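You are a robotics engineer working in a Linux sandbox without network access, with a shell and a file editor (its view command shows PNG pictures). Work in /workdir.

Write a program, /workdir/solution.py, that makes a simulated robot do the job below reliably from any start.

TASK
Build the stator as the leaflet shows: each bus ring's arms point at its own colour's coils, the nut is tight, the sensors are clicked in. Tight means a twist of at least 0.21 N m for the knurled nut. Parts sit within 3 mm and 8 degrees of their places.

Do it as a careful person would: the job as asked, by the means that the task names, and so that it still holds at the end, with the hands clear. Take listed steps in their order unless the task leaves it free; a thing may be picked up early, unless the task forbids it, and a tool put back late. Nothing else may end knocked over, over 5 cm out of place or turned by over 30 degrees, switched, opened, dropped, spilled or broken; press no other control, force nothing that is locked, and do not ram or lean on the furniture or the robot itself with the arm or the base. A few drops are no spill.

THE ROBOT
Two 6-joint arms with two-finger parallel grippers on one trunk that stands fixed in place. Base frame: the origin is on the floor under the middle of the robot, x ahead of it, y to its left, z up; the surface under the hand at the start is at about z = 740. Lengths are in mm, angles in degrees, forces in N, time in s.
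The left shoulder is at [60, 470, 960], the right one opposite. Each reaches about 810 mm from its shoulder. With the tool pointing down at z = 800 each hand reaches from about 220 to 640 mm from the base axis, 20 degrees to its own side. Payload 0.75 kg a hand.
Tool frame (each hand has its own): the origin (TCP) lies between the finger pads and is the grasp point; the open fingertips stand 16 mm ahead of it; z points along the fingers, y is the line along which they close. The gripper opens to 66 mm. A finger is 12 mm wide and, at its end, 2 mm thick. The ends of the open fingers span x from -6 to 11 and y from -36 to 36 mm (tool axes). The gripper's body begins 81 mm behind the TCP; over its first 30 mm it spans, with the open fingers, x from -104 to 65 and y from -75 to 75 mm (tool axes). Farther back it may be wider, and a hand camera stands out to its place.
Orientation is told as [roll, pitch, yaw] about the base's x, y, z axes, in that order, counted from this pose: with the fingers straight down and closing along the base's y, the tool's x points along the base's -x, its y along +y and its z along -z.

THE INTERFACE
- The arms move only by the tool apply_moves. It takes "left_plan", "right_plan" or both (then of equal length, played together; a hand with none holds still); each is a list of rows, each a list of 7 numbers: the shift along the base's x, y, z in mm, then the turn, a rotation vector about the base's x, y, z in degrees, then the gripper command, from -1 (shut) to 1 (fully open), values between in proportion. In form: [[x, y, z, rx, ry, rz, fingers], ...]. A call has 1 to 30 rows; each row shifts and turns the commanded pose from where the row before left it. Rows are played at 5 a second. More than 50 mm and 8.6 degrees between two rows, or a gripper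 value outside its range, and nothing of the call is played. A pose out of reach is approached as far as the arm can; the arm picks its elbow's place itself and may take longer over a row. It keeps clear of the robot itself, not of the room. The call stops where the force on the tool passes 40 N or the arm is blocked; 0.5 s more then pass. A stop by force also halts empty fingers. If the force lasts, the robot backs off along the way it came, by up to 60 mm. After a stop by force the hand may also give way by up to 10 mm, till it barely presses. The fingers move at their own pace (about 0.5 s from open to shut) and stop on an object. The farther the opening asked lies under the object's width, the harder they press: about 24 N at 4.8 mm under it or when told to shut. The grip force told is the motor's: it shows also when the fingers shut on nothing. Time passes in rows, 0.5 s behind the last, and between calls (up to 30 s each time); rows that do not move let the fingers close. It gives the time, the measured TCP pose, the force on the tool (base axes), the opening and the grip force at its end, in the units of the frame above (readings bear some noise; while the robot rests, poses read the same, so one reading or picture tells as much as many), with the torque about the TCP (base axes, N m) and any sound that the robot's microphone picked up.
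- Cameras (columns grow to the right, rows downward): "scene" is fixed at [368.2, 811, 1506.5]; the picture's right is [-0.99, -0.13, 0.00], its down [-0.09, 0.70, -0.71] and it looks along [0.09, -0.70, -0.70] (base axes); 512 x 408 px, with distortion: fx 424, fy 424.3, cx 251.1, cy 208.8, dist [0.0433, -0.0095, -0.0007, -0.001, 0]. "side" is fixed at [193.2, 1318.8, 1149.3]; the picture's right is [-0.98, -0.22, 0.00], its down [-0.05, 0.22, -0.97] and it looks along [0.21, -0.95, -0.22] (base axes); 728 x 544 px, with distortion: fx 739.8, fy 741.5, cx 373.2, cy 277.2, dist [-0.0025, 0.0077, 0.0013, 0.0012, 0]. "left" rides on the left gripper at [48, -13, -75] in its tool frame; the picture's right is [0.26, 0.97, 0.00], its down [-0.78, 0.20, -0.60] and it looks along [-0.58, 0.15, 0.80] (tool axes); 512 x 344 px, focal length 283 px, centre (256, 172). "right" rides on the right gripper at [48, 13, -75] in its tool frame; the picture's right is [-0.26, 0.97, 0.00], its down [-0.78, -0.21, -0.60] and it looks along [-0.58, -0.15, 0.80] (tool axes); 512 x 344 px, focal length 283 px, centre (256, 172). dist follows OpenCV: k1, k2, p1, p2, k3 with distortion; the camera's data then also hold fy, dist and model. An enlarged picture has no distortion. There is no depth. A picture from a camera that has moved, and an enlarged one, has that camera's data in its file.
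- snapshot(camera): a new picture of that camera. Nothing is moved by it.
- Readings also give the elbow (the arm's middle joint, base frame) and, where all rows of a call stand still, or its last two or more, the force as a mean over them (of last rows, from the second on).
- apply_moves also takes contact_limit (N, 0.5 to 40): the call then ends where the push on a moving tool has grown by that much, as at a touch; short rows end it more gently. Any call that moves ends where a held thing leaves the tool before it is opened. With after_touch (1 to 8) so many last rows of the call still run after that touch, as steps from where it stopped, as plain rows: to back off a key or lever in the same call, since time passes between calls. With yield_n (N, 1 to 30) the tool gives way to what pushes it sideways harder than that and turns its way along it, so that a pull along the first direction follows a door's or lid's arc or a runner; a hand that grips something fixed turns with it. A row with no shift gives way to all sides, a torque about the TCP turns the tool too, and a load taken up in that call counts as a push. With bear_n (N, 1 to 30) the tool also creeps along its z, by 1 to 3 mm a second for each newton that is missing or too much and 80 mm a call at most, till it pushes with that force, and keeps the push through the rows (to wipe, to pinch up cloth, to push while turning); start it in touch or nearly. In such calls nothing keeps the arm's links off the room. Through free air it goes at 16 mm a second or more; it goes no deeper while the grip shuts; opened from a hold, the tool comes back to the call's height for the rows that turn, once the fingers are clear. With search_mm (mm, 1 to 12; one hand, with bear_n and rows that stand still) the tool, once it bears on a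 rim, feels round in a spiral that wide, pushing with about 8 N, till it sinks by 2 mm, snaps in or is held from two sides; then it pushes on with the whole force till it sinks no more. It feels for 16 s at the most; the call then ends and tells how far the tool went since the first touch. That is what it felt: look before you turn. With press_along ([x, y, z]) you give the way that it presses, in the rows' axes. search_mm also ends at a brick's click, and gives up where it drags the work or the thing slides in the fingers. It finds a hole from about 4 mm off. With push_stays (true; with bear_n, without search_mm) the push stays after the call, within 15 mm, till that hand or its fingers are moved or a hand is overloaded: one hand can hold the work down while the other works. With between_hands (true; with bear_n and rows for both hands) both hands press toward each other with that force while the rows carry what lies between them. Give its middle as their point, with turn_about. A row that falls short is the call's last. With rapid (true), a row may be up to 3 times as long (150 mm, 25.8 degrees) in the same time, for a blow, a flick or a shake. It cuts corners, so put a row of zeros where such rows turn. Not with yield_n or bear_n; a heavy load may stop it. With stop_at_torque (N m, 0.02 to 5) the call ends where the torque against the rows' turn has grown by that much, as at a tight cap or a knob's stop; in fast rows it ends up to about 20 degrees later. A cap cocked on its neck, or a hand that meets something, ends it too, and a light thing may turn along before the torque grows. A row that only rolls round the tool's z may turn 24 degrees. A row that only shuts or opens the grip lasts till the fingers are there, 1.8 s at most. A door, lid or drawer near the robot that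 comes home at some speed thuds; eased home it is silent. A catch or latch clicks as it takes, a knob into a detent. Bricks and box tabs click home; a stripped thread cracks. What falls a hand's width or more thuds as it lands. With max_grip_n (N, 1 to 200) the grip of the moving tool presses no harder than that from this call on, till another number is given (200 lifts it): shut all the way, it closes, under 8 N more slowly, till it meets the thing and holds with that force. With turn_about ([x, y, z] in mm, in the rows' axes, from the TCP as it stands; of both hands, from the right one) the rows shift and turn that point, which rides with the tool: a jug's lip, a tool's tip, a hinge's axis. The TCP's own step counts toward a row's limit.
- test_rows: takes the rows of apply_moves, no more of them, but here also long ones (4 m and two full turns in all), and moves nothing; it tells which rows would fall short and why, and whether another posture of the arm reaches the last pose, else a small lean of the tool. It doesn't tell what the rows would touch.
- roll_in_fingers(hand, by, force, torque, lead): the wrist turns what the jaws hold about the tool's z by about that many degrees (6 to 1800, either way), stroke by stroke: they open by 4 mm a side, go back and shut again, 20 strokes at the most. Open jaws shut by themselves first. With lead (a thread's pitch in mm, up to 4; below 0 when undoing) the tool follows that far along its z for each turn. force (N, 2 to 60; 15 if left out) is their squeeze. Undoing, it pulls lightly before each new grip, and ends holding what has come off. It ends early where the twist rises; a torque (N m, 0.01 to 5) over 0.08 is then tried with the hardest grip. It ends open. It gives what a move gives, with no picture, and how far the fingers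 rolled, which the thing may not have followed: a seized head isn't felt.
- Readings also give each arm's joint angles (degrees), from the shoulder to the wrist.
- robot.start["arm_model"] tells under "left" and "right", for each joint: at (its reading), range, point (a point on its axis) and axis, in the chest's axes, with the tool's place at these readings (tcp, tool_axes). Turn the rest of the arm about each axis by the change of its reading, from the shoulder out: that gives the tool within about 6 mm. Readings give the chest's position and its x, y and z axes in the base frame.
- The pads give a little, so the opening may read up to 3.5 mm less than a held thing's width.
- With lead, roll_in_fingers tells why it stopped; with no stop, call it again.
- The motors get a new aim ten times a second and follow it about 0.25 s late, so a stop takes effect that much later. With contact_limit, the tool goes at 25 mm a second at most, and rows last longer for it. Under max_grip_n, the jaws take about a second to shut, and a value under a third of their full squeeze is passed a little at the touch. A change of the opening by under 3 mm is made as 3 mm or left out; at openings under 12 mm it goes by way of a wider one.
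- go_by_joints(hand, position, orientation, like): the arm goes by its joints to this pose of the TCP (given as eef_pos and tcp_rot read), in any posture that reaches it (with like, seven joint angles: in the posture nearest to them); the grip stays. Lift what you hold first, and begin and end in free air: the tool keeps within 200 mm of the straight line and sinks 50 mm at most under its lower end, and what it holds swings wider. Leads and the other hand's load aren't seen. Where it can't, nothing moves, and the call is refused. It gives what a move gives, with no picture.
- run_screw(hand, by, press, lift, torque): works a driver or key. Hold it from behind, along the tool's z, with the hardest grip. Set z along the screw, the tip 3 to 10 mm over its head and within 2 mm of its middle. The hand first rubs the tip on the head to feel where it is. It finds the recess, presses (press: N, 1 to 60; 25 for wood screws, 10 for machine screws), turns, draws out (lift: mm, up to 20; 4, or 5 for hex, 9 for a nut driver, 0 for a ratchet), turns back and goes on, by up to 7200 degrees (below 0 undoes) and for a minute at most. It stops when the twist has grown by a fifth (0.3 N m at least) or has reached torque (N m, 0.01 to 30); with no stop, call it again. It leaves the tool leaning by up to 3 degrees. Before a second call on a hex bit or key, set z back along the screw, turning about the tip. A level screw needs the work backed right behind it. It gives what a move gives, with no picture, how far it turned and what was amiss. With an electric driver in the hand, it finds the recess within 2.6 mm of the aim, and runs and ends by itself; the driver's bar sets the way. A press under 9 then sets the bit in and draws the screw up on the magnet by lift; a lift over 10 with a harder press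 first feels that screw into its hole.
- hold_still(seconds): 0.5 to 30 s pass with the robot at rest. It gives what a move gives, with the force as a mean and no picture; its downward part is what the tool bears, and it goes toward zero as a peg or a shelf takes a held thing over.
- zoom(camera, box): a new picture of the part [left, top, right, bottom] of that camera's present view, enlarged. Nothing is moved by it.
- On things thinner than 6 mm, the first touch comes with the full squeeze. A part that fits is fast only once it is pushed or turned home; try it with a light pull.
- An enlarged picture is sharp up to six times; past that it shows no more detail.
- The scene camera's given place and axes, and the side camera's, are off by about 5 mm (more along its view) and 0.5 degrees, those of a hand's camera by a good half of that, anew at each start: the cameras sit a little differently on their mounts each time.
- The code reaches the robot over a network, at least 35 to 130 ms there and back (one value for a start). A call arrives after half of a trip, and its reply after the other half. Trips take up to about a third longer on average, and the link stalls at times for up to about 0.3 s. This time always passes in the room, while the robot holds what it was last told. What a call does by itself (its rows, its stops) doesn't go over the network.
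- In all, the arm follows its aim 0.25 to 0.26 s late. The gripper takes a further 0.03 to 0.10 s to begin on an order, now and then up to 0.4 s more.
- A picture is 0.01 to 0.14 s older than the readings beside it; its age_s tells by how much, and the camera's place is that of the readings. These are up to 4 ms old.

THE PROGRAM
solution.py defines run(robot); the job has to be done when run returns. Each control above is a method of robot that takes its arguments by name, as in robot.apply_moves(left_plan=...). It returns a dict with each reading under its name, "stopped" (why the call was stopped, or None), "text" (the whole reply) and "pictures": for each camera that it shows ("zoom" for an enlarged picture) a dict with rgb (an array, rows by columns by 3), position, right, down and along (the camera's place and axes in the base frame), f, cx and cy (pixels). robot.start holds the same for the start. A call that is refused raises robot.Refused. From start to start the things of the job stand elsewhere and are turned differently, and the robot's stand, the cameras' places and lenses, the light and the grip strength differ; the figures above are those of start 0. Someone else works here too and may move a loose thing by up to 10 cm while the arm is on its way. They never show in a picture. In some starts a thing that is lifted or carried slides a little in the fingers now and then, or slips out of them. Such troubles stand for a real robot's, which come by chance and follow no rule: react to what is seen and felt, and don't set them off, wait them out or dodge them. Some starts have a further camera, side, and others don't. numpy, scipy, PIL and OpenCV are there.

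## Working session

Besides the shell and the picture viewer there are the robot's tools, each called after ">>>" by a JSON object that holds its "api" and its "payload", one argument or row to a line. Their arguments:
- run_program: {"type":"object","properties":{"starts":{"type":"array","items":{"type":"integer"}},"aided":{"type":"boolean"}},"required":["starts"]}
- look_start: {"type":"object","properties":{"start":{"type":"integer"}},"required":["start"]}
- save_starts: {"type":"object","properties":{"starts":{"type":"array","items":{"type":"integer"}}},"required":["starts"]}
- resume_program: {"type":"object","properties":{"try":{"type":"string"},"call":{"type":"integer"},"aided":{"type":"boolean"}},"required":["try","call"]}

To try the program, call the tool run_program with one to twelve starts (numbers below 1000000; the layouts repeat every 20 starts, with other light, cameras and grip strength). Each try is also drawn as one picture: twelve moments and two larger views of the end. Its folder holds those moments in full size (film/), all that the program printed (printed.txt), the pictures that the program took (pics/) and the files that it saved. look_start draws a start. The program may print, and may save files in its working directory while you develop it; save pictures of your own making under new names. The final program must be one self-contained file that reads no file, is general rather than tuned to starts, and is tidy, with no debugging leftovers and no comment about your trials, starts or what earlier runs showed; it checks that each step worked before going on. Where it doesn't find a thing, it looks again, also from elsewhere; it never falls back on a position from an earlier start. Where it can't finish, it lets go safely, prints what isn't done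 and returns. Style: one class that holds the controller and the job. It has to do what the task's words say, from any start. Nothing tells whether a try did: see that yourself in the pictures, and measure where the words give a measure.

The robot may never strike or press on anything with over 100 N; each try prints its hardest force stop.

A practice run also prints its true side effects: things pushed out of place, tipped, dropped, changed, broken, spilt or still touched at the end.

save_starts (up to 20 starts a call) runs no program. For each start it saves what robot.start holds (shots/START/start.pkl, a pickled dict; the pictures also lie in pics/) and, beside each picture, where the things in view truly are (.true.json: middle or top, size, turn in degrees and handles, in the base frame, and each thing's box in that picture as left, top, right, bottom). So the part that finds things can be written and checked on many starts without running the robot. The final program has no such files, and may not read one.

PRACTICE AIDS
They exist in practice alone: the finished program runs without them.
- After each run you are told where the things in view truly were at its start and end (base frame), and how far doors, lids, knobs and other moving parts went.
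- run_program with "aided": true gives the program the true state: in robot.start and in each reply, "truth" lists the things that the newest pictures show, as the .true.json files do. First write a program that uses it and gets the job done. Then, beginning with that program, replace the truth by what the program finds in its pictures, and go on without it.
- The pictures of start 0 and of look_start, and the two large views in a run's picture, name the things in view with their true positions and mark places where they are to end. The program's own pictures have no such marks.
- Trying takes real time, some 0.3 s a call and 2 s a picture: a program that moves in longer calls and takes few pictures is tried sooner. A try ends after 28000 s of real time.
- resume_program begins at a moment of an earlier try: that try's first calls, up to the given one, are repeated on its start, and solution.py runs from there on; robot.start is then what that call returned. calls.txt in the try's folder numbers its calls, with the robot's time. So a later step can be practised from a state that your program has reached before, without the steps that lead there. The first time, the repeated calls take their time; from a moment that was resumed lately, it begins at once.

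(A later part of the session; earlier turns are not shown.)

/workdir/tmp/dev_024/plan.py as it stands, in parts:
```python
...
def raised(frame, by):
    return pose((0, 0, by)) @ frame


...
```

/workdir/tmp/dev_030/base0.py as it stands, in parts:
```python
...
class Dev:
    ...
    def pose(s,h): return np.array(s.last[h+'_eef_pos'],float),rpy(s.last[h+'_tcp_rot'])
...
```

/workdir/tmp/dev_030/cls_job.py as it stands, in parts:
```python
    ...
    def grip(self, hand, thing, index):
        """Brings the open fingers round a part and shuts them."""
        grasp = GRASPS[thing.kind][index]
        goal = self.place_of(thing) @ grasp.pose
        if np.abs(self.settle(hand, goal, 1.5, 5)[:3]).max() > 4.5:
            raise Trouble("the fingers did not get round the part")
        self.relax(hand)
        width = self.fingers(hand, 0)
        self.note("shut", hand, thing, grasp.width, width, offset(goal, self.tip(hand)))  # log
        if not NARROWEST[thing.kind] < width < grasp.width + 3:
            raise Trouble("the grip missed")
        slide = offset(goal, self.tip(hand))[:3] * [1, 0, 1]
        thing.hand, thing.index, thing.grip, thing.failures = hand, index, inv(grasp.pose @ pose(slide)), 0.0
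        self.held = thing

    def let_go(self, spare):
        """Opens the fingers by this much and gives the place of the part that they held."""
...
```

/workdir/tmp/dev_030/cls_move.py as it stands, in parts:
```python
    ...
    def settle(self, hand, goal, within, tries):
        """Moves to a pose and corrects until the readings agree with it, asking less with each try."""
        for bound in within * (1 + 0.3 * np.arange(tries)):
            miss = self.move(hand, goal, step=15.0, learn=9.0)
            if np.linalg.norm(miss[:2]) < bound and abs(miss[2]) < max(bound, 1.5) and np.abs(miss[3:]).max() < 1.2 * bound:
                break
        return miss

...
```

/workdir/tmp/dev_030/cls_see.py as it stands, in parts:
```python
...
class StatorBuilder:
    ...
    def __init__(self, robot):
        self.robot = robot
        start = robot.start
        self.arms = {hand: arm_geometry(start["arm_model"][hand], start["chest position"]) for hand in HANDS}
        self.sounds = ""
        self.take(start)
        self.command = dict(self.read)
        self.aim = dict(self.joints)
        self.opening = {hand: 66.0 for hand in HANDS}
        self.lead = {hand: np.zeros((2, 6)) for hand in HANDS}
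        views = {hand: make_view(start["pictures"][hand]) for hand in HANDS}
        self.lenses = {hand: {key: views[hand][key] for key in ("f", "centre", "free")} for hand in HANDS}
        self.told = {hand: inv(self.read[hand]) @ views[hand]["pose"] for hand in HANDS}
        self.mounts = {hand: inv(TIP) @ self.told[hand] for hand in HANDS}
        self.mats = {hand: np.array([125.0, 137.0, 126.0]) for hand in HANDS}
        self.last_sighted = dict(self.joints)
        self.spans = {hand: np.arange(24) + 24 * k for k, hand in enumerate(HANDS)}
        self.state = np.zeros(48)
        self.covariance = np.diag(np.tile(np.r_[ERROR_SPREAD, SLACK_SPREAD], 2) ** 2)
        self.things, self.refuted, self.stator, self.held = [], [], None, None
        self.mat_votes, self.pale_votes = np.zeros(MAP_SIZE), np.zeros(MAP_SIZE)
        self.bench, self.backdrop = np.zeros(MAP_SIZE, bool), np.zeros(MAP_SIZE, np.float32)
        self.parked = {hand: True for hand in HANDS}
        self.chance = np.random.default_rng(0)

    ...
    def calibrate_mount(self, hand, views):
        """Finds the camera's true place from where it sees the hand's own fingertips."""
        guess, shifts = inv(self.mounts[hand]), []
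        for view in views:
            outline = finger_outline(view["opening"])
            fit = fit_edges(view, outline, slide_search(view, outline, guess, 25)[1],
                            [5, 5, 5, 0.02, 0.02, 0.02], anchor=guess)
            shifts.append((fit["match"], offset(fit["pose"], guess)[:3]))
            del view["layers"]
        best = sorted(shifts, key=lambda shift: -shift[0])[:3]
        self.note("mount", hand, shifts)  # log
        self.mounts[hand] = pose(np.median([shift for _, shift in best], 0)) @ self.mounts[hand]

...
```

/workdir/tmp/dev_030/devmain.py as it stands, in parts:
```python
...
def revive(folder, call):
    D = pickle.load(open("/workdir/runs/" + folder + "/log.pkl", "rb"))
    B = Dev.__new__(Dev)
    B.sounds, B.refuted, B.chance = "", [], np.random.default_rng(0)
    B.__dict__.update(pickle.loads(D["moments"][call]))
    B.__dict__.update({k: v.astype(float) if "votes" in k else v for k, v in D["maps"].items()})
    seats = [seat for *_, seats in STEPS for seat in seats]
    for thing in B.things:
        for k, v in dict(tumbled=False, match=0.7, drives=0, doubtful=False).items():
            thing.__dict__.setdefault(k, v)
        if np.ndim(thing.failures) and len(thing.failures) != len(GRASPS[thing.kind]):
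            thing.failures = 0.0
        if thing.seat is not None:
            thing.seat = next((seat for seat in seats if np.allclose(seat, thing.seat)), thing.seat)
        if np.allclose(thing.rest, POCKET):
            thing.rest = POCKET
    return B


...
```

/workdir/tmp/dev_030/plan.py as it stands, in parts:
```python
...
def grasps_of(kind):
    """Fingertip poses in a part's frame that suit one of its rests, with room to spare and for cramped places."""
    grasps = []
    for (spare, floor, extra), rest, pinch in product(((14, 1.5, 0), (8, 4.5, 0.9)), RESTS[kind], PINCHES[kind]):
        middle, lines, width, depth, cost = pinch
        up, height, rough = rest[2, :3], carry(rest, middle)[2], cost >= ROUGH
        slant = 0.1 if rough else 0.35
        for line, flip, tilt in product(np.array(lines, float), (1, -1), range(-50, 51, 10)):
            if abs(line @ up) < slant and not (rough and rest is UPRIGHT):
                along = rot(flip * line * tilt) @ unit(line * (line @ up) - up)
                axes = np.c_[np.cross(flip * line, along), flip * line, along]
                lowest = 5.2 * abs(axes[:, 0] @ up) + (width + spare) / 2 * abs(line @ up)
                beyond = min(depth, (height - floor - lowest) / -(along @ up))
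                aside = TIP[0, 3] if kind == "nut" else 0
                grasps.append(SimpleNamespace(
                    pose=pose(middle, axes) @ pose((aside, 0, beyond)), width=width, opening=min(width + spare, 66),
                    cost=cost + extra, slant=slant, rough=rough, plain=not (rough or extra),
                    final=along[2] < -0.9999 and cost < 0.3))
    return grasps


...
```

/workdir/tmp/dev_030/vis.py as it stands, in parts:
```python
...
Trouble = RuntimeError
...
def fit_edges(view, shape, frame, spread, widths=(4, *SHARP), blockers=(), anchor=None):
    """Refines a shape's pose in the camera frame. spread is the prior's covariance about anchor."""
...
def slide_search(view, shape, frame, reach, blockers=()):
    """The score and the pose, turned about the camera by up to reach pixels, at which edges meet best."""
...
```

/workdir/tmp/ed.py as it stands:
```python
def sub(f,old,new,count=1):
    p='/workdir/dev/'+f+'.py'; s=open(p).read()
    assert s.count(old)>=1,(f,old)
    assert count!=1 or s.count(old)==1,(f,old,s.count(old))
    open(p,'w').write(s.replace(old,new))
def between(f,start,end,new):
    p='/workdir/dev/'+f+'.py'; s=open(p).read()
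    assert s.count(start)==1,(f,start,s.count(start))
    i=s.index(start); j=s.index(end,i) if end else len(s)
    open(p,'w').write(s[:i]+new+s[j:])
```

View /workdir/tmp/v.png

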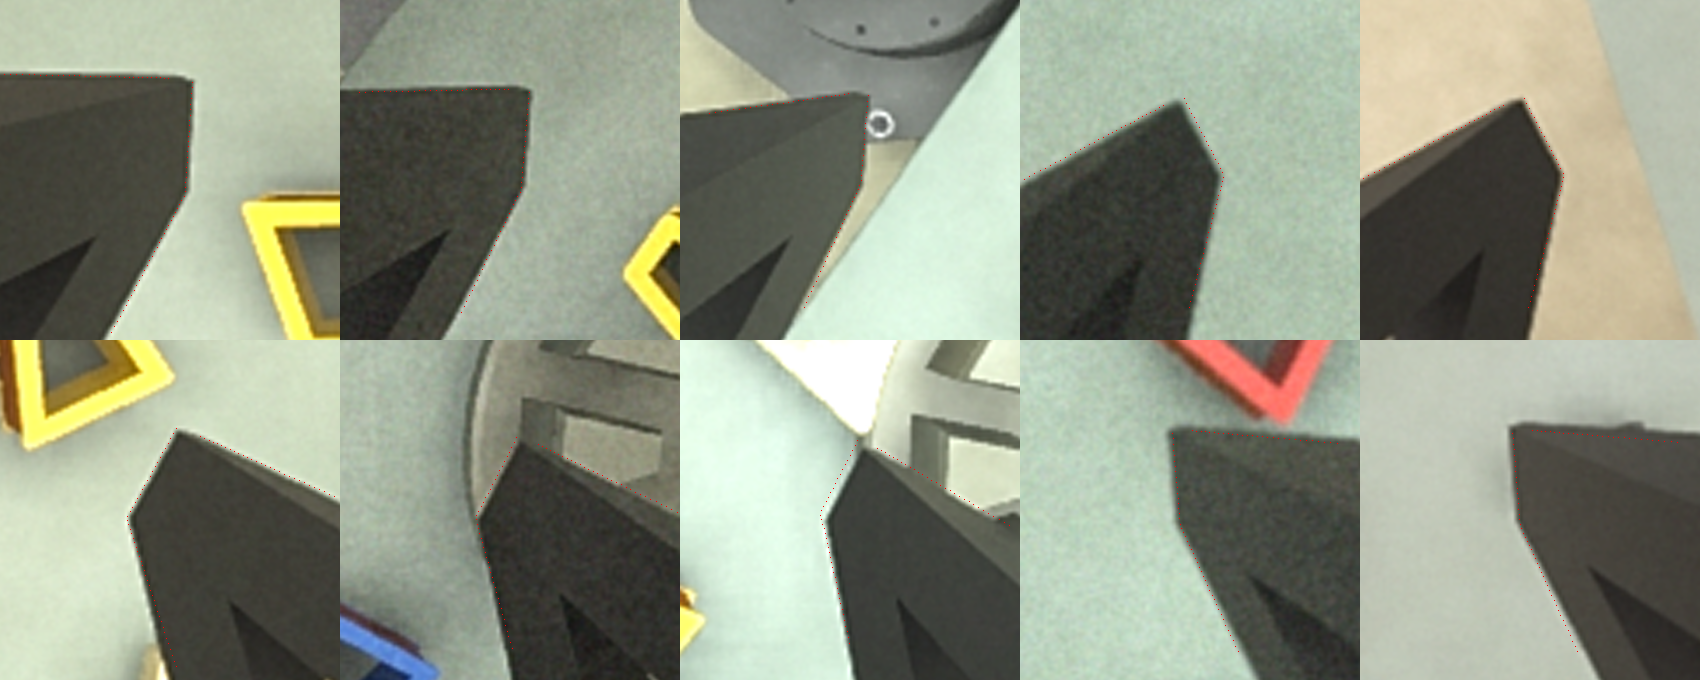

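```bash
cd /workdir/tmp; cat > e44.py <<'EOF'
from ed import *
sub('cls_see','''            fit = fit_edges(view, outline, slide_search(view, outline, guess, 25)[1],
                            [5, 5, 5, 0.02, 0.02, 0.02], anchor=guess)
''','''            tries = [slide_search(view, outline, raised(guess, depth), 50) for depth in range(-18, 19, 2)]
            fit = fit_edges(view, outline, max(tries, key=lambda one: one[0])[1], [8, 8, 8, 0.3, 0.3, 0.3], anchor=guess)
''')
sub('plan','''                beyond = min(depth, (height - floor - lowest) / -(along @ up))
''','''                lift = max(floor + lowest - height - depth * along @ up, 0)
''')
sub('plan','''pose=pose(middle, axes) @ pose((aside, 0, beyond)), width=width, opening=min(width + spare, 66),
                    cost=cost + extra,''','''pose=pose(middle + lift * up, axes) @ pose((aside, 0, depth)), width=width,
                    opening=min(width + spare, 66), cost=cost + extra,''')
sub('plan','''slant=slant, rough=rough, plain=not (rough or extra),
                    final=''','''slant=slant, rough=rough,
                    plain=not (rough or extra), final=''')
sub('cls_job','''        """Brings the open fingers round a part and shuts them."""''','''        """Brings the open fingers round a part, a little deeper after a miss, and shuts them."""''')
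sub('cls_job','''self.settle(hand, goal, 1.5, 5)[:3]).max() > 4.5:''','''self.settle(hand, raised(goal, -2 * min(self.misses, 2)), 1.5, 5)[:3]).max() > 4.5:''')
sub('cls_job','''            raise Trouble("the grip missed")
''','''            self.misses += 1
            raise Trouble("the grip missed")
''')
sub('cls_job','''        self.held = thing

    def let_go''','''        self.held, self.misses = thing, 0

    def let_go''')
sub('cls_see','''        self.things, self.refuted, self.stator, self.held = [], [], None, None''','''        self.things, self.refuted, self.stator, self.held, self.misses = [], [], None, None, 0''')
sub('devmain','''B.sounds, B.refuted, B.chance = "", [], np.random.default_rng(0)''','''B.sounds, B.refuted, B.chance, B.misses = "", [], np.random.default_rng(0), 0''')
EOF
python3 e44.py; cd ..; python3 build.py --tmp; sed -n '/^def grasps_of/,/^GRASPS/p' dev/plan.py; for s in 69 76 73 75 67; do grep -n -B6 -A3 "TROUBLE the" runs/030_start$s/out.txt | cut -c1-170; echo; done
```

```text
def grasps_of(kind):
    """Fingertip poses in a part's frame that suit one of its rests, with room to spare and for cramped places."""
    grasps = []
    for (spare, floor, extra), rest, pinch in product(((14, 1.5, 0), (8, 4.5, 0.9)), RESTS[kind], PINCHES[kind]):
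        middle, lines, width, depth, cost = pinch
        up, height, rough = rest[2, :3], carry(rest, middle)[2], cost >= ROUGH
        slant = 0.1 if rough else 0.35
        for line, flip, tilt in product(np.array(lines, float), (1, -1), range(-50, 51, 10)):
            if abs(line @ up) < slant and not (rough and rest is UPRIGHT):
                along = rot(flip * line * tilt) @ unit(line * (line @ up) - up)
                axes = np.c_[np.cross(flip * line, along), flip * line, along]
                lowest = 5.2 * abs(axes[:, 0] @ up) + (width + spare) / 2 * abs(line @ up)
                lift = max(floor + lowest - height - depth * along @ up, 0)
                aside = TIP[0, 3] if kind == "nut" else 0
                grasps.append(SimpleNamespace(
                    pose=pose(middle + lift * up, axes) @ pose((aside, 0, depth)), width=width,
                    opening=min(width + spare, 66), cost=cost + extra, slant=slant, rough=rough,
                    plain=not (rough or extra), final=along[2] < -0.9999 and cost < 0.3))
    return grasps


GRASPS = {kind: grasps_of(kind) for kind in PINCHES}
184- 281.6     seated 34 yellow coil#1 0.76 225 [-0.4 -0.2  0.6  0.4 -0.1  0.2] 0.52
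185- 281.6 call 186
186- 281.6 HOP yellow coil#8 [472. 434. 740.] left cost 0.00 grasp 5 42 56 tilt 0 -> ('seat', array([-45., -45.,  14.]))
187- 287.1     sight 35 yellow coil#8 0.80 218 [-0.2 -0.4 -0.7 -1.8 -0.4  0.1] 13
188- 287.1   view 35 left tip [471.5 432.4 795.7] seen 3 missing []
189- 290.9     shut left yellow coil#8 42 0.0 [ 0.3 -0.1 -0.5  0.2  0.  -0.4]
190: 290.9   TROUBLE the grip missed
191- 296.6     discover 36 [478. 514.] coil yellow 0.77 ring yellow 0.21 nut yellow 0.14
192- 296.6     discover 36 [239. 285.] holder dark 0.40
193- 296.6   view 36 left tip [308.9 402.4 939.3] seen 4 missing []
--
207- 318.9   view 39 left tip [502.1 194.7 798.4] seen 1 missing [('coil', 'yellow')]
208- 318.9     seated 39 yellow coil#25 0.73 237 [-0.4 -0.   0.3  0.3 -0.3  0.1] 0.55
209- 318.9 call 213
210- 318.9 HOP yellow coil#2 [395.  -3. 740.] left cost 0.01 grasp 16 42 56 tilt 0 -> ('seat', array([45., 45., 14.]))
211- 324.5     sight 40 yellow coil#2 0.82 219 [ 0.   2.1 -0.8  1.7 -0.5  0.1] 34
212- 324.5   view 40 left tip [394.2  -1.8 796. ] seen 2 missing []
213: 329.7   TROUBLE the fingers did not get round the part
214- 337.5   view 41 left tip [358.  171.9 940.2] seen 5 missing []
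215- 337.5 call 224
216- 337.5 HOP yellow coil#2 [395.  -3. 740.] left cost 0.14 grasp 5 42 56 tilt 0 -> ('seat', array([-16., -61.,  14.]))

332- 549.1 call 367
333- 549.1 HOP washer#13 [ 423. -226.  740.] right cost 1.14 grasp 5 48 62 tilt 0 -> (array([320., -40., 740.]), 'up 1.0')
334- 556.9     sight 68 washer#13 0.80 143 [ 1.8  0.8  0.7 -0.4 -0.3  0.5] 3
335- 556.9     sight 68 sensor#14 0.84 70 [ 0.1  0.4 -0.8 -0.  -0.4 -0.4] 3
336- 556.9   view 68 right tip [ 422.7 -224.7  786.3] seen 2 missing []
337- 561.5     shut right washer#13 48 0.0 [ 0.5  1.2 -1.  -0.3  0.  -0.1]
338: 561.5   TROUBLE the grip missed
339- 569.5     pocket 69 -36 0.78 {'mat': 0.81, 'dark': 0.19}
340- 569.5     pocket 69 0 0.79 {'mat': 0.87, 'dark': 0.13}
341- 569.5     pocket 69 36 0.63 {'mat': 1.0}

512- 918.0     sight 91 sensor#25 0.58 89 [-3.4  1.5 -0.6 -1.1 -0.6  0.5] 16
513- 918.0   view 91 right tip [ 549.3 -181.8  787.4] seen 1 missing [('sensor', None)]
514- 918.0     discover 91 [ 549. -180.] sensor dark 0.45 sensor dark 0.53 tumbled [ 534. -180.  748.] up [ 0.3 -0.9  0.2]
515- 924.8     shut right sensor#25 33.9 33.1 [ 1.4  0.4  0.2  0.1 -0.1 -0.2]
516- 930.4     grip 92 sensor#25 0.74 86 [ -9.5   5.1   1.1   2.5  -0.2 -25.8]
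517- 930.4   view 92 right tip [ 478.6 -182.4  769.7] seen 1 missing [('sensor', None)]
518: 930.4   TROUBLE the part has shifted in the fingers
519- 932.0 call 599
520- 936.9     grip 93 sensor#25 0.69 65 [-1.   0.2 -0.1 -0.1  0.3  1.7]
521- 936.9   view 93 right tip [ 476.6 -177.1  755.2] seen 1 missing [('sensor', None)]

101- 148.5   view 21 right tip [ 401.1 -222.6  794.7] seen 2 missing []
102- 152.7     shut right red coil#12 42 41.1 [ 0.6 -0.7 -0.5  0.2 -0.1 -0.1]
103- 164.1     grip 22 red coil#12 0.61 246 [-0.2 -0.5 -3.2  2.   0.4 -0.2]
104- 164.1     sight 22 stator#0 0.68 275 [-1.1 -0.8  1.  -0.1  0.   0. ] 1
105- 164.1     sight 22 yellow coil#2 0.77 114 [-0.3 -0.2  0.1 -0.2 -0.1  0. ] 1
106- 164.1   view 22 right tip [400.7  -0.2 771.4] seen 3 missing []
107: 164.1   TROUBLE the part has shifted in the fingers
108- 165.6 call 99
109- 175.3     grip 23 red coil#12 0.62 246 [ 0.1  0.5 -3.8  2.1 -0.4  0.1]
110- 175.3   view 23 right tip [ 442.7 -177.4  777.9] seen 3 missing []
```

```bash
cd /workdir; for f in runs/030_*/out.txt; do echo -n "${f:9:8} "; grep " twist " $f | awk '{printf "%s ", $4}' | rev | cut -c1-75 | rev | tr '\n' ' '; echo -n " | w "; grep " twist " $f | tail -2 | awk '{printf "%s ", $5}'; grep "seated.*nut" $f | tail -1 | cut -c20-90; echo -n "      snaps: $(grep -c snap $f)  "; grep "seated.*sensor" $f | sed 's/.*\[\(.*\)\].*/\1/' | awk '{printf "%s ", $3}'; echo; done
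```

```text
start47/  | w 30.8 30.8 1 nut#4 0.66 94 [-0.2  0.1  1.3 -0.1 -0.2  0.1] 0.84
      snaps: 3  0.7 1. 0.9 
start51/  | w 30.6 30.6 00 nut#16 0.58 94 [ 0.1  0.1  1.6 -0.2  0.1 -0. ] 0.89
      snaps: 3  0.5 0.4 0.8 
start66/  | w 30.7 30.7 8 nut#18 0.61 94 [-0.   0.   1.5 -0.2  0.7 -0. ] 0.90
      snaps: 3  0.8 0.6 0.4 
start67/  | w 30.7 30.7 9 nut#4 0.68 93 [-0.1 -0.   1.2 -0.3  0.7 -0. ] 0.90
      snaps: 3  0.2 0.3 0.5 
start68/  | w 30.6 30.6 9 nut#20 0.63 94 [ 0.2  0.1  1.4 -0.2  0.1 -0. ] 0.86
      snaps: 3  0.7 0.6 0.7 
start69/  | w 30.6 30.6 6 nut#3 0.67 94 [-0.   0.2  1.9  0.  -0.  -0. ] 0.83
      snaps: 3  0.9 1. 0.5 
start72/  | w 30.6 30.6 7 nut#5 0.64 93 [-0.2 -0.2  1.5  0.1 -0.1 -0. ] 0.84
      snaps: 3  0.7 0.7 1.3 
start73/  | w 30.4 30.4 5 nut#4 0.64 94 [ 0.1  0.2  1.3 -0.1 -0.  -0.1] 0.87
      snaps: 3  0.3 0.3 0.1 
start75/  | w 30.3 30.6 7 nut#14 0.67 94 [ 0.2 -0.   1.7  0.2  0.1  0. ] 0.86
      snaps: 3  0.6 0.9 0.5 
start76/  | w 30.6 30.5 6 nut#4 0.62 93 [ 0.2  0.1  1.2 -0.5 -0.2  0.1] 0.89
      snaps: 3  0.4 0.6 0.5 
start77/  | w 30.6 30.8 4 nut#4 0.59 95 [ 0.3 -0.1  1.3 -0.3  0.6  0.1] 0.86
      snaps: 3  0.9 1.2 0.5 
start78/  | w       snaps: 0  bash: rev: command not found
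bash: rev: command not found
bash: rev: command not found
bash: rev: command not found
bash: rev: command not found
bash: rev: command not found
bash: rev: command not found
bash: rev: command not found
bash: rev: command not found
bash: rev: command not found
bash: rev: command not found
bash: rev: command not found
bash: rev: command not found
bash: rev: command not found
bash: rev: command not found
bash: rev: command not found
bash: rev: command not found
bash: rev: command not found
bash: rev: command not found
bash: rev: command not found
bash: rev: command not found
bash: rev: command not found
bash: rev: command not found
bash: rev: command not found
```

```bash
cd /workdir; ls; wc -l dev/*.py; cat build.py
```

```text
build.py
dev
pics
runs
shots
solution.py
start0
tmp
    69 dev/arm.py
    40 dev/base0.py
   405 dev/cls_job.py
   148 dev/cls_move.py
   143 dev/cls_plan.py
   468 dev/cls_see.py
    82 dev/ctl0.py
   142 dev/devmain.py
    41 dev/exp1.py
    29 dev/exp2.py
    19 dev/exp3.py
    17 dev/exp4.py
    18 dev/exp5.py
    86 dev/exp6.py
    43 dev/exp7.py
    23 dev/kin.py
   126 dev/models.py
    24 dev/partsp.py
    36 dev/pfit.py
   143 dev/plan.py
   105 dev/see.py
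    20 dev/statorp.py
    23 dev/util.py
   299 dev/vis.py
  2549 total
import sys,re
final='--final' in sys.argv
files=[a for a in sys.argv[1:] if not a.startswith('--')] or 'vis models arm see plan cls_see cls_move cls_plan cls_job'.split()+(['main'] if final else ['devmain'])
out=''
for f in files:
    lines=[l for l in open('dev/'+f+'.py').read().split('\n') if not l.rstrip().endswith('# dev') and not (final and l.rstrip().endswith('# log'))]
    text='\n'.join(lines).strip('\n')
    out+=('' if not out else '\n\n' if text.startswith('    ') else '\n\n\n')+text
for a in sys.argv:
    if a.startswith('--resume='):
        folder,call=a[9:].split(':'); out=out.replace('RESUME = None','RESUME = (%r, %s)'%(folder,call))
    if a.startswith('--stop='):
        out=out.replace('STOP_AT = 99999','STOP_AT = '+a[7:])
open('tmp/built.py' if '--tmp' in sys.argv else 'solution.py','w').write(out+'\n')
```

```bash
cd /workdir; cat dev/vis.py dev/models.py dev/arm.py
```

```text
from contextlib import suppress
from itertools import product
from types import SimpleNamespace

import cv2
import numpy as np
from scipy.spatial.transform import Rotation

Trouble = RuntimeError
PAINTS = ("other", "mat", "red", "yellow", "blue", "copper", "pale", "dark")
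SLIDE_LIMIT, SHARP = 80, (3, 2, 1.4, 1, 0.7, 0.7)


def rot(vector):
    return cv2.Rodrigues(np.radians(np.asarray(vector, float)))[0]


def rotvec(matrix):
    return np.degrees(Rotation.from_matrix(matrix[:3, :3]).as_rotvec())


def pose(position=(0, 0, 0), turn=(0, 0, 0)):
    """A 4 x 4 pose from a position and a rotation vector or matrix."""
    result = np.eye(4)
    result[:3, :3] = turn if np.ndim(turn) == 2 else rot(turn)
    result[:3, 3] = position
    return result


def flat(x, y, z, yaw=0.0):
    return pose((x, y, z), (0, 0, yaw))


def raised(frame, by):
    return pose((0, 0, by)) @ frame


def inv(frame):
    return pose(-frame[:3, :3].T @ frame[:3, 3], frame[:3, :3].T)


def carry(frame, points):
    return np.asarray(points, float) @ frame[:3, :3].T + frame[:3, 3]


def unit(vectors):
    vectors = np.asarray(vectors, float)
    return vectors / np.maximum(np.linalg.norm(vectors, axis=-1, keepdims=True), 1e-12)


def wrap(angle, period=360.0):
    return (angle + period / 2) % period - period / 2


def yaw_of(frame):
    return float(np.degrees(np.arctan2(frame[1, 0], frame[0, 0])))


def ngon(radius, sides=36, phase=0.0):
    angles = np.radians(phase + np.arange(sides) * 360.0 / sides)
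    return radius * np.c_[np.cos(angles), np.sin(angles)]


def rect(x0, x1, y0, y1):
    return np.array([[x0, y0], [x1, y0], [x1, y1], [x0, y1]], float)


def inset(polygon, by):
    """A convex, counter-clockwise polygon with every side moved inward."""
    along = unit(np.roll(polygon, -1, 0) - polygon)
    inward = np.c_[-along[:, 1], along[:, 0]]
    before = np.roll(inward, 1, 0)
    return polygon + by * (inward + before) / (1 + (inward * before).sum(1, keepdims=True))


def loft(*rings, skip=(), solid=True):
    """A convex body through (polygon, height) rings, as (edges, [planes]).

    An edge is a row of: start, end, both face normals, and whether it shows only as an outline.
    """
    points = [np.c_[polygon, np.full(len(polygon), float(z))] for polygon, z in rings]
    count = len(points[0])
    up = np.tile([0.0, 0.0, 1.0], (count, 1))
    sides = [unit(np.cross(np.roll(a, -1, 0) - a, b - a)) for a, b in zip(points, points[1:])]
    faces = [-up] + sides + [up]
    edges = [np.c_[ring, np.roll(ring, -1, 0), faces[i], faces[i + 1], np.zeros(count)]
             for i, ring in enumerate(points) if i not in skip]
    edges += [np.c_[a, b, side, np.roll(side, 1, 0), np.full(count, count > 8)]
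              for a, b, side in zip(points, points[1:], sides) if b[0, 2] - a[0, 2] > 4.4]
    stride = max(count // 12, 1)
    planes = [np.c_[side, (side * ring).sum(1)][::stride] for side, ring in zip(sides, points)]
    if stride > 1:
        planes = [plane - [0, 0, 0, 0.035] * plane for plane in planes]
    planes += [[[0, 0, -1, -rings[0][1]], [0, 0, 1, rings[-1][1]]]]
    return np.vstack(edges), [np.vstack(planes)] if solid else []


def rim(polygon, z, closed=True):
    """The edge of a hole or of a mark in a top face."""
    ring = np.c_[polygon, np.full(len(polygon), float(z))]
    up = np.tile([0.0, 0.0, 1.0], (len(ring), 1))
    edges = np.c_[ring, np.roll(ring, -1, 0), up, up, np.zeros(len(ring))]
    return edges if closed else edges[:-1], []


def moved(frame, shape):
    edges, solids = shape
    turn = frame[:3, :3]
    edges = np.c_[carry(frame, edges[:, 0:3]), carry(frame, edges[:, 3:6]),
                  edges[:, 6:9] @ turn.T, edges[:, 9:12] @ turn.T, edges[:, 12]]
    return edges, [np.c_[s[:, :3] @ turn.T, s[:, 3] + s[:, :3] @ turn.T @ frame[:3, 3]] for s in solids]


def join(*shapes):
    return np.vstack([edges for edges, _ in shapes]), [s for _, solids in shapes for s in solids]


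def hidden(points, eye, solids):
    """Which points have one of the convex solids between them and the eye."""
    result = np.zeros(len(points), bool)
    rays = eye - points
    start = points + 0.6 * unit(rays)
    for planes in solids:
        gap = planes[:, 3] - 0.1 - start @ planes[:, :3].T
        rate = rays @ planes[:, :3].T
        at = gap / np.where(np.abs(rate) < 1e-9, 1e-9, rate)
        enter = np.where(rate <= -1e-9, at, 0).max(1)
        leave = np.where(rate > -1e-9, at, 1).min(1)
        result |= np.maximum(enter, 0) < np.minimum(leave, 1)
    return result


def make_view(picture):
    """A picture without distortion, with its lens and its camera's pose as read."""
    f, cx, cy = picture["f"], picture["cx"], picture["cy"]
    rgb = picture["rgb"]
    if np.any(picture.get("dist", 0)):
        lens = np.array([[f, 0, cx], [0, picture.get("fy", f), cy], [0, 0, 1]])
        rgb = cv2.undistort(rgb, lens, np.asarray(picture["dist"], float), None,
                            np.array([[f, 0, cx], [0, f, cy], [0, 0, 1]]))
    axes = Rotation.from_matrix(np.array([picture[k] for k in ("right", "down", "along")]).T).as_matrix()
    return {"rgb": rgb, "image": cv2.GaussianBlur(rgb.astype(np.float32), (0, 0), 0.6), "f": f,
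            "centre": np.array([cx, cy]) - 0.5, "pose": pose(picture["position"], axes),
            "free": np.ones(rgb.shape[:2], np.uint8)}


def project(view, points):
    points = np.asarray(points, float)
    return view["centre"] + view["f"] * points[..., :2] / np.maximum(points[..., 2:], 1.0)


def lookup(image, pixels):
    pixels = pixels.astype(np.float32)
    if pixels.ndim == 2:
        return lookup(image, pixels[:, None])[:, 0]
    return cv2.remap(image, pixels[..., 0], pixels[..., 1], cv2.INTER_LINEAR, borderMode=cv2.BORDER_REPLICATE)


def is_free(view, pixels):
    height, width = view["free"].shape
    u, v = np.round(pixels[..., 0]).astype(int), np.round(pixels[..., 1]).astype(int)
    inside = (u > 1) & (v > 1) & (u < width - 2) & (v < height - 2)
    return inside & (view["free"][v.clip(0, height - 1), u.clip(0, width - 1)] > 0)


def edge_points(view, shape, frame, blockers=(), spacing=4.0):
    """Visible points on a shape's edges and their directions, in the shape's frame."""
    edges, solids = shape
    eye = inv(frame)[:3, 3]
    sight = unit(eye - edges[:, :3])
    first, second = (sight * edges[:, 6:9]).sum(1), (sight * edges[:, 9:12]).sum(1)
    edges = edges[np.where(edges[:, 12] > 0, first * second < 0, np.maximum(first, second) > 0.03)]
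    ends = [project(view, carry(frame, edges[:, k:k + 3])) for k in (0, 3)]
    counts = np.clip(np.round(np.linalg.norm(ends[1] - ends[0], axis=1) / spacing), 1, 60).astype(int)
    which = np.repeat(np.arange(len(edges)), counts)
    share = (np.arange(len(which)) - np.repeat(np.cumsum(counts) - counts, counts) + 0.5) / counts[which]
    run = (edges[:, 3:6] - edges[:, :3])[which]
    points = edges[which, :3] + run * share[:, None]
    seen = carry(frame, points)
    keep = is_free(view, project(view, seen)) & (seen[:, 2] > 15)
    keep[keep] = ~hidden(points[keep], eye, solids) & ~hidden(seen[keep], np.zeros(3), blockers)
    return points[keep], unit(run[keep])


def edge_normals(view, frame, points, along):
    pixels = project(view, carry(frame, points))
    tangent = unit(project(view, carry(frame, points + 0.1 * along)) - pixels)
    return pixels, np.c_[-tangent[:, 1], tangent[:, 0]]


def edge_peaks(view, pixels, normals, reach):
    """Along each normal: where the picture's edges lie, and how clear they are (0 to 1)."""
    steps = np.arange(-reach - 2, reach + 3, dtype=float)
    line = pixels[:, None] + steps[None, :, None] * normals[:, None]
    tangent = np.c_[-normals[:, 1], normals[:, 0]][:, None]
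    colours = sum(lookup(view["image"], line + k * tangent) for k in (-1.2, 0, 1.2)) / 3
    slope = np.linalg.norm(colours[:, 2:] - colours[:, :-2], axis=2)
    left, middle, right = slope[:, :-2], slope[:, 1:-1], slope[:, 2:]
    peak = (middle >= left) & (middle > right) & is_free(view, line[:, 2:-2])
    places = steps[2:-2] + np.where(peak, 0.5 * (left - right) / np.minimum(left - 2 * middle + right, -1e-6), 0)
    faint = np.clip(0.12 * colours[:, 2:-2].max(2), 5, 14)
    return places, peak * middle ** 2 / (middle ** 2 + faint ** 2)


def pixel_rates(view, frame, points, normals):
    """How far edge points move along their normals per mm and per degree of the shape's own motion."""
    seen = carry(frame, points)
    scale = view["f"] / seen[:, 2:]
    pull = np.c_[normals, -(normals * seen[:, :2]).sum(1, keepdims=True) / seen[:, 2:]] * scale @ frame[:3, :3]
    return np.c_[pull, np.radians(np.cross(points, pull))]


def offset(start, end):
    """The shift and the turn, in start's own axes, that lead from one pose to another."""
    step = inv(start) @ end
    return np.r_[step[:3, 3], rotvec(step)]


def fit_edges(view, shape, frame, spread, widths=(4, *SHARP), blockers=(), anchor=None):
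    """Refines a shape's pose in the camera frame. spread is the prior's covariance about anchor."""
    anchor = frame if anchor is None else anchor
    prior = np.linalg.inv(spread if np.ndim(spread) == 2 else np.diag(np.square(spread, dtype=float)))
    result = {"pose": frame, "match": 0.0, "count": 0, "info": np.zeros((6, 6))}
    for index, width in enumerate(widths):
        if index % 3 == 0:
            points, along = edge_points(view, shape, frame, blockers)
            if len(points) < 8:
                return result
        pixels, normals = edge_normals(view, frame, points, along)
        places, clear = edge_peaks(view, pixels, normals, int(np.ceil(3 * width)))
        rates = pixel_rates(view, frame, points, normals)
        step, away = np.zeros(6), offset(anchor, frame)
        for _ in range(3):
            votes = clear * np.exp(-0.5 * ((places - (rates @ step)[:, None]) / width) ** 2)
            total = votes.sum(1)
            target = (votes * places).sum(1) / (total + 1e-9)
            weight = total / (total + 0.25) / max(width, 1.0) ** 2
            info = rates.T @ (rates * weight[:, None])
            step = np.linalg.solve(info + prior, rates.T @ (weight * target) - prior @ away)
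        frame = frame @ pose(step[:3], step[3:])
    return {"pose": frame, "match": float(votes.max(1).mean()), "count": len(points), "info": info}


def edge_layers(image, free):
    """Two pictures that tell how clear the edges are and which way they run."""
    du, dv = (cv2.Sobel(image, cv2.CV_32F, *k, scale=0.25) for k in ((1, 0), (0, 1)))
    uu, vv, uv = (du * du).sum(2), (dv * dv).sum(2), (du * dv).sum(2)
    damp = free / (uu + vv + 20.0 ** 2)
    return [cv2.GaussianBlur(k * damp, (0, 0), 1.2) for k in (uu - vv, 2 * uv)]


def slide_search(view, shape, frame, reach, blockers=()):
    """The score and the pose, turned about the camera by up to reach pixels, at which edges meet best."""
    points, along = edge_points(view, shape, frame, blockers, spacing=3.0)
    if len(points) < 8:
        return 0.0, frame
    pixels, normals = edge_normals(view, frame, points, along)
    if "layers" not in view:
        view["layers"] = [np.pad(layer, SLIDE_LIMIT) for layer in edge_layers(view["image"], view["free"])]
    reach = int(np.clip(reach, 1, SLIDE_LIMIT))
    weights = (normals[:, 0] ** 2 - normals[:, 1] ** 2, 2 * normals[:, 0] * normals[:, 1])
    cells = np.round(pixels).astype(int) + SLIDE_LIMIT
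    low, high = cells.min(0), cells.max(0) + 1
    score = 0
    for layer, weight in zip(view["layers"], weights):
        pattern = np.zeros((high - low)[::-1], np.float32)
        np.add.at(pattern, tuple((cells - low)[:, ::-1].T), weight)
        window = layer[low[1] - reach:high[1] + reach, low[0] - reach:high[0] + reach]
        score = score + cv2.matchTemplate(window, pattern, cv2.TM_CCORR)
    _, best, _, peak = cv2.minMaxLoc(score)
    middle = np.median(pixels, 0) - view["centre"]
    before, after = unit(np.r_[middle, view["f"]]), unit(np.r_[middle + peak - reach, view["f"]])
    return best / (len(points) + 10), pose(turn=np.degrees(np.cross(before, after))) @ frame


def silhouette(view, points, margin=0.0):
    """The mask of the convex hull of these camera-frame points, grown by margin pixels."""
    mask = np.zeros(view["free"].shape, np.uint8)
    hull = cv2.convexHull(np.round(8 * project(view, points).clip(-3000, 3000)).astype(np.int32))
    cv2.fillConvexPoly(mask, hull, 1, shift=3)
    if margin:
        cv2.polylines(mask, [hull], True, 1, int(2 * margin), shift=3)
    return mask > 0


def paint(view, mat):
    """Sorts the pixels by colour, taking the bench mat's colour as neutral."""
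    ratio = np.log((cv2.GaussianBlur(view["image"], (0, 0), 0.8) + 4) / (mat + 4))
    red, blue, light = ratio[..., 0] - ratio[..., 1], ratio[..., 2] - ratio[..., 1], ratio.max(2)
    tests = {"blue": (blue > 0.25) & (red < 0.05), "red": (red > 0.4) & (blue > -0.4 * red),
             "yellow": (blue < -0.3) & (red < -0.55 * blue), "copper": red > 0.28, "dark": light < -0.42,
             "mat": (np.abs(red) < 0.06) & (np.abs(blue) < 0.07) & (light < 0.32), "pale": light > 0.2}
    return np.select(list(tests.values()), [PAINTS.index(name) for name in tests], PAINTS.index("other"))


def on_level(view, camera, pixels, height):
    """Where the rays through these pixels come down to a height."""
    rays = np.concatenate([(pixels - view["centre"]) / view["f"], np.ones_like(pixels[..., :1])], -1) @ camera[:3, :3].T
    return camera[:3, 3] + rays * (height - camera[2, 3]) / np.minimum(rays[..., 2:], -1e-3)
from vis import *  # dev

TABLE, BENCH_EDGE = 740.0, 235.0
DOWN = np.diag([-1.0, 1.0, -1.0])
COIL_RADIUS, DISC_TOP, TOOTH_TOP, BOSS_TOP, HEX_TOP, STUD_TOP = 63.5, 13.8, 41.8, 43.0, 69.5, 97.8
SOCKET_RADIUS, SOCKET_PITCH, SOCKET_TOP, SOCKET_FLOOR = 112.0, 40.0, 24.0, 12.8


def trapezoid(x0, x1, half0, half1):
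    return np.array([[x0, -half0], [x1, -half1], [x1, half1], [x0, half0]], float)


def prism(polygon, z0, z1, **options):
    return loft((polygon, z0), (polygon, z1), **options)


def stator_shape():
    """The back iron, standing on z = 0, with its sensor tab along +x."""
    tooth, post = trapezoid(48.6, 78.35, 6.0, 14.0), ngon(11.55, 6, 30)
    tooth = loft((tooth, DISC_TOP), (tooth, 38.8), (inset(tooth, 1.45), TOOTH_TOP))
    tab = prism(rect(72, 127.8, -59.8, 59.8), 1.8, 12.8)
    parts = [moved(flat(0, 0, 0, 15 + 30 * k), tooth) for k in range(12)]
    parts += [loft((ngon(92, 72), 3.8), (ngon(92, 72), 11.9), (ngon(90, 72), DISC_TOP)),
              loft((ngon(15.9), DISC_TOP), (ngon(15.9), 40.8), (ngon(14), BOSS_TOP)),
              loft((post, BOSS_TOP), (post, 66.3), (inset(post, 1.4), HEX_TOP)),
              loft((ngon(3.95, 24), HEX_TOP), (ngon(3.95, 24), STUD_TOP - 1), (ngon(3, 24), STUD_TOP), skip=(0, 1)),
              (tab[0][np.maximum(tab[0][:, 0], tab[0][:, 3]) > 100], tab[1])]
    socket = join(prism(rect(-8.3, 8.3, -10.3, 10.3), 13.3, SOCKET_TOP), rim(rect(-6.3, 6.3, -8.3, 8.3), SOCKET_TOP))
    return join(*parts, *[moved(flat(SOCKET_RADIUS, k * SOCKET_PITCH, 0), socket) for k in (-1, 0, 1)])


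def ring_shape():
    arm = join(prism(rect(25, 50, -6, 6), 3.25, 5.7), rim(ngon(2.3, 12) + [44, 0], 5.7))
    return join(prism(ngon(26, 48), 0, 9), rim(ngon(11.85, 6, 30), 9), arm, moved(flat(0, 0, 0, 180), arm))


def holder_shape():
    pockets = [rim(rect(k - 7.7, k + 7.7, -5.7, 5.7), 13.5) for k in (-36, 0, 36)]
    screws = [rim(ngon(3.7, 16) + [x, y], 4) for x in (-57, 57) for y in (-10, 10)]
    return join(prism(rect(-50, 50, -17, 17), 3, 13.5, skip=(0,)), prism(rect(-64, 64, -17, 17), 0, 3),
                *pockets, *screws)


COIL_OUTLINE, COIL_HOLE = trapezoid(-21, 21, 10.7, 22), trapezoid(-15.4, 15.4, 6.3, 14.55)
SHAPES = {
    "stator": stator_shape(),
    "coil": join(prism(COIL_OUTLINE, 22, 24), prism(COIL_OUTLINE, 0, 2), rim(COIL_HOLE, 24),
                 moved(pose(turn=(180, 0, 0)), rim(COIL_HOLE, 0)),
                 prism(inset(COIL_OUTLINE, 1), 2, 22, skip=(0, 1))),
    "ring": ring_shape(),
    "washer": join(prism(ngon(24, 48), 0, 8.1), rim(ngon(4.5, 24), 8.1)),
    "nut": join(prism(ngon(16.05, 48), 5, 14), prism(ngon(10), 0, 5, skip=(1,)), rim(ngon(4.5, 24), 14)),
    "sensor": join(prism(rect(-5, 5, -7, 7), 0, 22), prism(rect(-5.7, 5.7, -7.9, 7.9), 22, 33.9),
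                   rim(ngon(2.9, 16), 33.9)),
    "holder": holder_shape(),
}

CORNERS = {kind: np.unique(edges[:, :3].round(1), axis=0) for kind, (edges, _) in SHAPES.items()}
CORES = dict(CORNERS, ring=CORNERS["ring"][np.hypot(*CORNERS["ring"][:, :2].T) < 27])
MIDDLES = {kind: (corners.min(0) + corners.max(0)) / 2 for kind, corners in CORNERS.items()}


def apart(kind, first, second):
    """How far two poses of a part differ, its symmetries aside."""
    return np.linalg.norm(carry(first, CORNERS[kind])[:, None] - carry(second, CORNERS[kind]), axis=2).min(1).max()


def leaning(kind, up):
    """The pose of a part with its middle at the origin and this direction of its own pointing up."""
    axis = unit(np.cross(up, (0, 0, 1)) + [0, 1e-6, 0])
    return pose(turn=axis * np.degrees(np.arccos(unit(up)[2]))) @ pose(-MIDDLES[kind])


def resting(kind, up):
    lean = leaning(kind, up)
    return raised(lean, -carry(lean, CORNERS[kind])[:, 2].min())


def directions(count):
    """So many directions, spread evenly."""
    heights = np.linspace(1, -1, count)
    angles = np.pi * (3 - np.sqrt(5)) * np.arange(count)
    return np.c_[np.sqrt(1 - heights ** 2)[:, None] * np.c_[np.cos(angles), np.sin(angles)], heights]


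# The faces on which a part can lie, the usual ones first, and the ways it may lean after a fall.
UPRIGHT, POCKET = np.eye(4), pose((0, 0, 3))
OTHER_UPS = {"coil": [(0.26, -0.966, 0), (-1, 0, 0), (1, 0, 0)], "washer": [(1, 0, 0)], "nut": [(1, 0, 0), (0, 0, -1)],
             "sensor": [(-1, 0, 0.035), (0, 1, 0.04)]}
RESTS = {kind: [UPRIGHT] + [resting(kind, up) for up in OTHER_UPS.get(kind, [])] for kind in SHAPES}
USUAL_RESTS = {kind: rests if kind == "sensor" else rests[:1] for kind, rests in RESTS.items()}
SPHERE, MERIDIAN = directions(110), np.c_[ngon(1, 24)[:13, 1], np.zeros(13), ngon(1, 24)[:13, 0]]
LEANS = {kind: [leaning(kind, up) for up in ups] for kind, ups in (
    ("coil", SPHERE[SPHERE[:, 2] > -0.05]), ("ring", SPHERE[SPHERE[:, 2] > 0.6]), ("washer", MERIDIAN[:7]),
    ("nut", MERIDIAN), ("sensor", SPHERE[SPHERE[:, 0] > -0.05]))}
STATOR_PIECES = {"pale": [CORNERS["stator"][(CORNERS["stator"][:, 0] > 93) & (CORNERS["stator"][:, 2] < 13)]],
                 "dark": [CORNERS["stator"][np.hypot(*CORNERS["stator"][:, :2].T) < 93]]
                 + [np.array([*product((103, 121), (y - 11, y + 11), (13, SOCKET_TOP))]) for y in (-40, 0, 40)]}
RING_ARMS = np.array([*product((*range(-48, -28, 4), *range(32, 52, 4)), (-3.5, 3.5), [5.7])])
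SENSOR_DOT = np.c_[np.vstack([ngon(1.2, 4), ngon(4.7, 8)]), np.full(12, 33.9)]
PERIODS = {"stator": 360, "coil": 360, "ring": 180, "washer": 15, "nut": 15, "sensor": 180, "holder": 180}
LOOKS = {"coil": (("red", "yellow", "blue"), 150, 2600), "ring": (("red", "yellow", "blue"), 700, 3200),
         "washer": (("pale",), 600, 2800), "nut": (("yellow",), 250, 1500),
         "sensor": (("dark",), 110, 1500), "holder": (("dark",), 1500, 8500)}

TIP = pose((2.9, 0, 17.8))


def finger_outline(opening):
    """The edges of both fingertips that stand against the background, about the middle between the tips."""
    rows = []
    for side in (-1, 1):
        inner = side * (opening / 2 + 0.4)
        near, far = np.array([5.2, inner, 0]), np.array([-5.2, inner, 0])
        outer = near + [0, side * 0.45, 0]
        rows += [np.r_[near, far], np.r_[far, far + [-2.9, 0, -20]],
                 np.r_[outer + [0.4, side * 0.8, -2], outer + [4.3, side * 7.8, -20]]]
    return np.c_[rows, np.tile([1.0, 0, 0, 1, 0, 0, 0], (6, 1))], []


def finger_hulls(opening):
    """Corner points of convex pieces that cover both fingers."""
    blade = [[5.2, 0, 0], [-5.2, 0, 0], [5.2, 0.9, 0], [-5.2, 0.9, 0],
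             [17.2, 0, -55], [-13.4, 0, -55], [17.2, 22.4, -55], [-13.4, 22.4, -55], [-16, 0, -75], [-16, 22, -75]]
    root = [[x, y, z] for x, z in ((15, -55), (22.5, -62), (24, -70), (10, -80), (-14, -78)) for y in (2, 27)]
    return [(np.array(piece) + [0, opening / 2, 0]) * [1, side, 1] for piece in (blade, root) for side in (-1, 1)]
from models import *  # dev

HANDS = ("left", "right")
JOINT_AXES = np.eye(3)[[2, 1, 1, 2, 1, 2]]
JOINT_LOW, JOINT_HIGH = np.array([-120, -60, 18, -110, 12, -170]), np.array([120, 79, 150, 110, 122, 170])
STRETCHED, LEAD_LIMIT = 32.0, np.array([0.3, 1.1, 1.0, 0.5, 0.9, 0.6])
JOINT_STIFFNESS = np.array([1.4, 5.0, 4.0, 0.8, 0.8, 0.3])


def arm_geometry(model, chest):
    """The shoulder's place, and the length of the link behind each joint."""
    points = np.array([model["point"][k] for k in (1, 3, 5)] + [model["tcp"]])
    upper, fore, hand = np.linalg.norm(np.diff(points, axis=0), axis=1)
    return points[0] + chest, (0, upper, fore, 0, 0, hand)


def joint_frames(arm, joints):
    """The pose of each joint, then that of the tool."""
    frame, frames = pose(arm[0]), []
    for axis, angle, length in zip(JOINT_AXES, joints, arm[1]):
        frames.append(frame @ pose(turn=axis * angle))
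        frame = frames[-1] @ pose((0, 0, length))
    return frames + [frame]


def forward(arm, joints):
    return joint_frames(arm, joints)[-1]


def inverse(arm, tool):
    """The elbow-up joint angles for tool poses; out of reach, those of the stretched arm."""
    _, upper, fore, _, _, hand = arm[1]
    x, y, z = np.moveaxis(tool[..., :3, 3] - hand * tool[..., :3, 2] - arm[0], -1, 0)
    elbow = np.arccos(np.clip((x * x + y * y + z * z - upper ** 2 - fore ** 2) / (2 * upper * fore), -1, 1))
    shoulder = np.arctan2(np.hypot(x, y), z) - np.arctan2(fore * np.sin(elbow), upper + fore * np.cos(elbow))
    base, lean = np.arctan2(y, x), shoulder + elbow
    ahead, left, up = np.moveaxis(tool[..., :3, :3], (-2, -1), (0, 1))
    out, side = np.cos(base) * ahead + np.sin(base) * left, np.cos(base) * left - np.sin(base) * ahead
    across, along = np.cos(lean) * out - np.sin(lean) * up, np.sin(lean) * out + np.cos(lean) * up
    wrist = [np.arctan2(side[2], across[2]), np.arccos(np.clip(along[2], -1, 1)), np.arctan2(along[1], -along[0])]
    return np.degrees(np.stack([base, shoulder, elbow, *wrist], -1))


def trailing(arm, joints):
    """By how much the joints' aims must lead them against sag and friction: turning back, and turning on."""
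    load = np.linalg.norm((joint_frames(arm, joints)[4][:3, 3] - arm[0])[:2]) / 500 - 1
    sag = np.array([0, -1.3 - 1.7 * load, -0.15, 0, -0.1, 0])
    friction = np.array([0.14, 0.88 + 0.9 * load, 0.38, 0.14, 0.16, 0.2])
    return np.array([sag - friction, sag + friction])


def bending(arm, joints, force):
    """By how much the joints' aims must lead them for the tool to push with a force."""
    *frames, tool = joint_frames(arm, joints)
    torques = [frame[:3, :3] @ axis @ np.cross(tool[:3, 3] - frame[:3, 3], force) for frame, axis in zip(frames, JOINT_AXES)]
    return np.array(torques) / 1000 / JOINT_STIFFNESS


def limit_margins(joints):
    return np.minimum(joints - JOINT_LOW, JOINT_HIGH - joints)


def tool_pose(position, yaw, pitch=0.0):
    """Fingers down at this yaw; a positive pitch leans them away from the camera's side."""
    return pose(position, rot((0, 0, yaw)) @ rot((0, -pitch, 0)) @ DOWN)


def row_between(start, end):
    return np.r_[end[:3, 3] - start[:3, 3], rotvec(end[:3, :3] @ start[:3, :3].T)]
```

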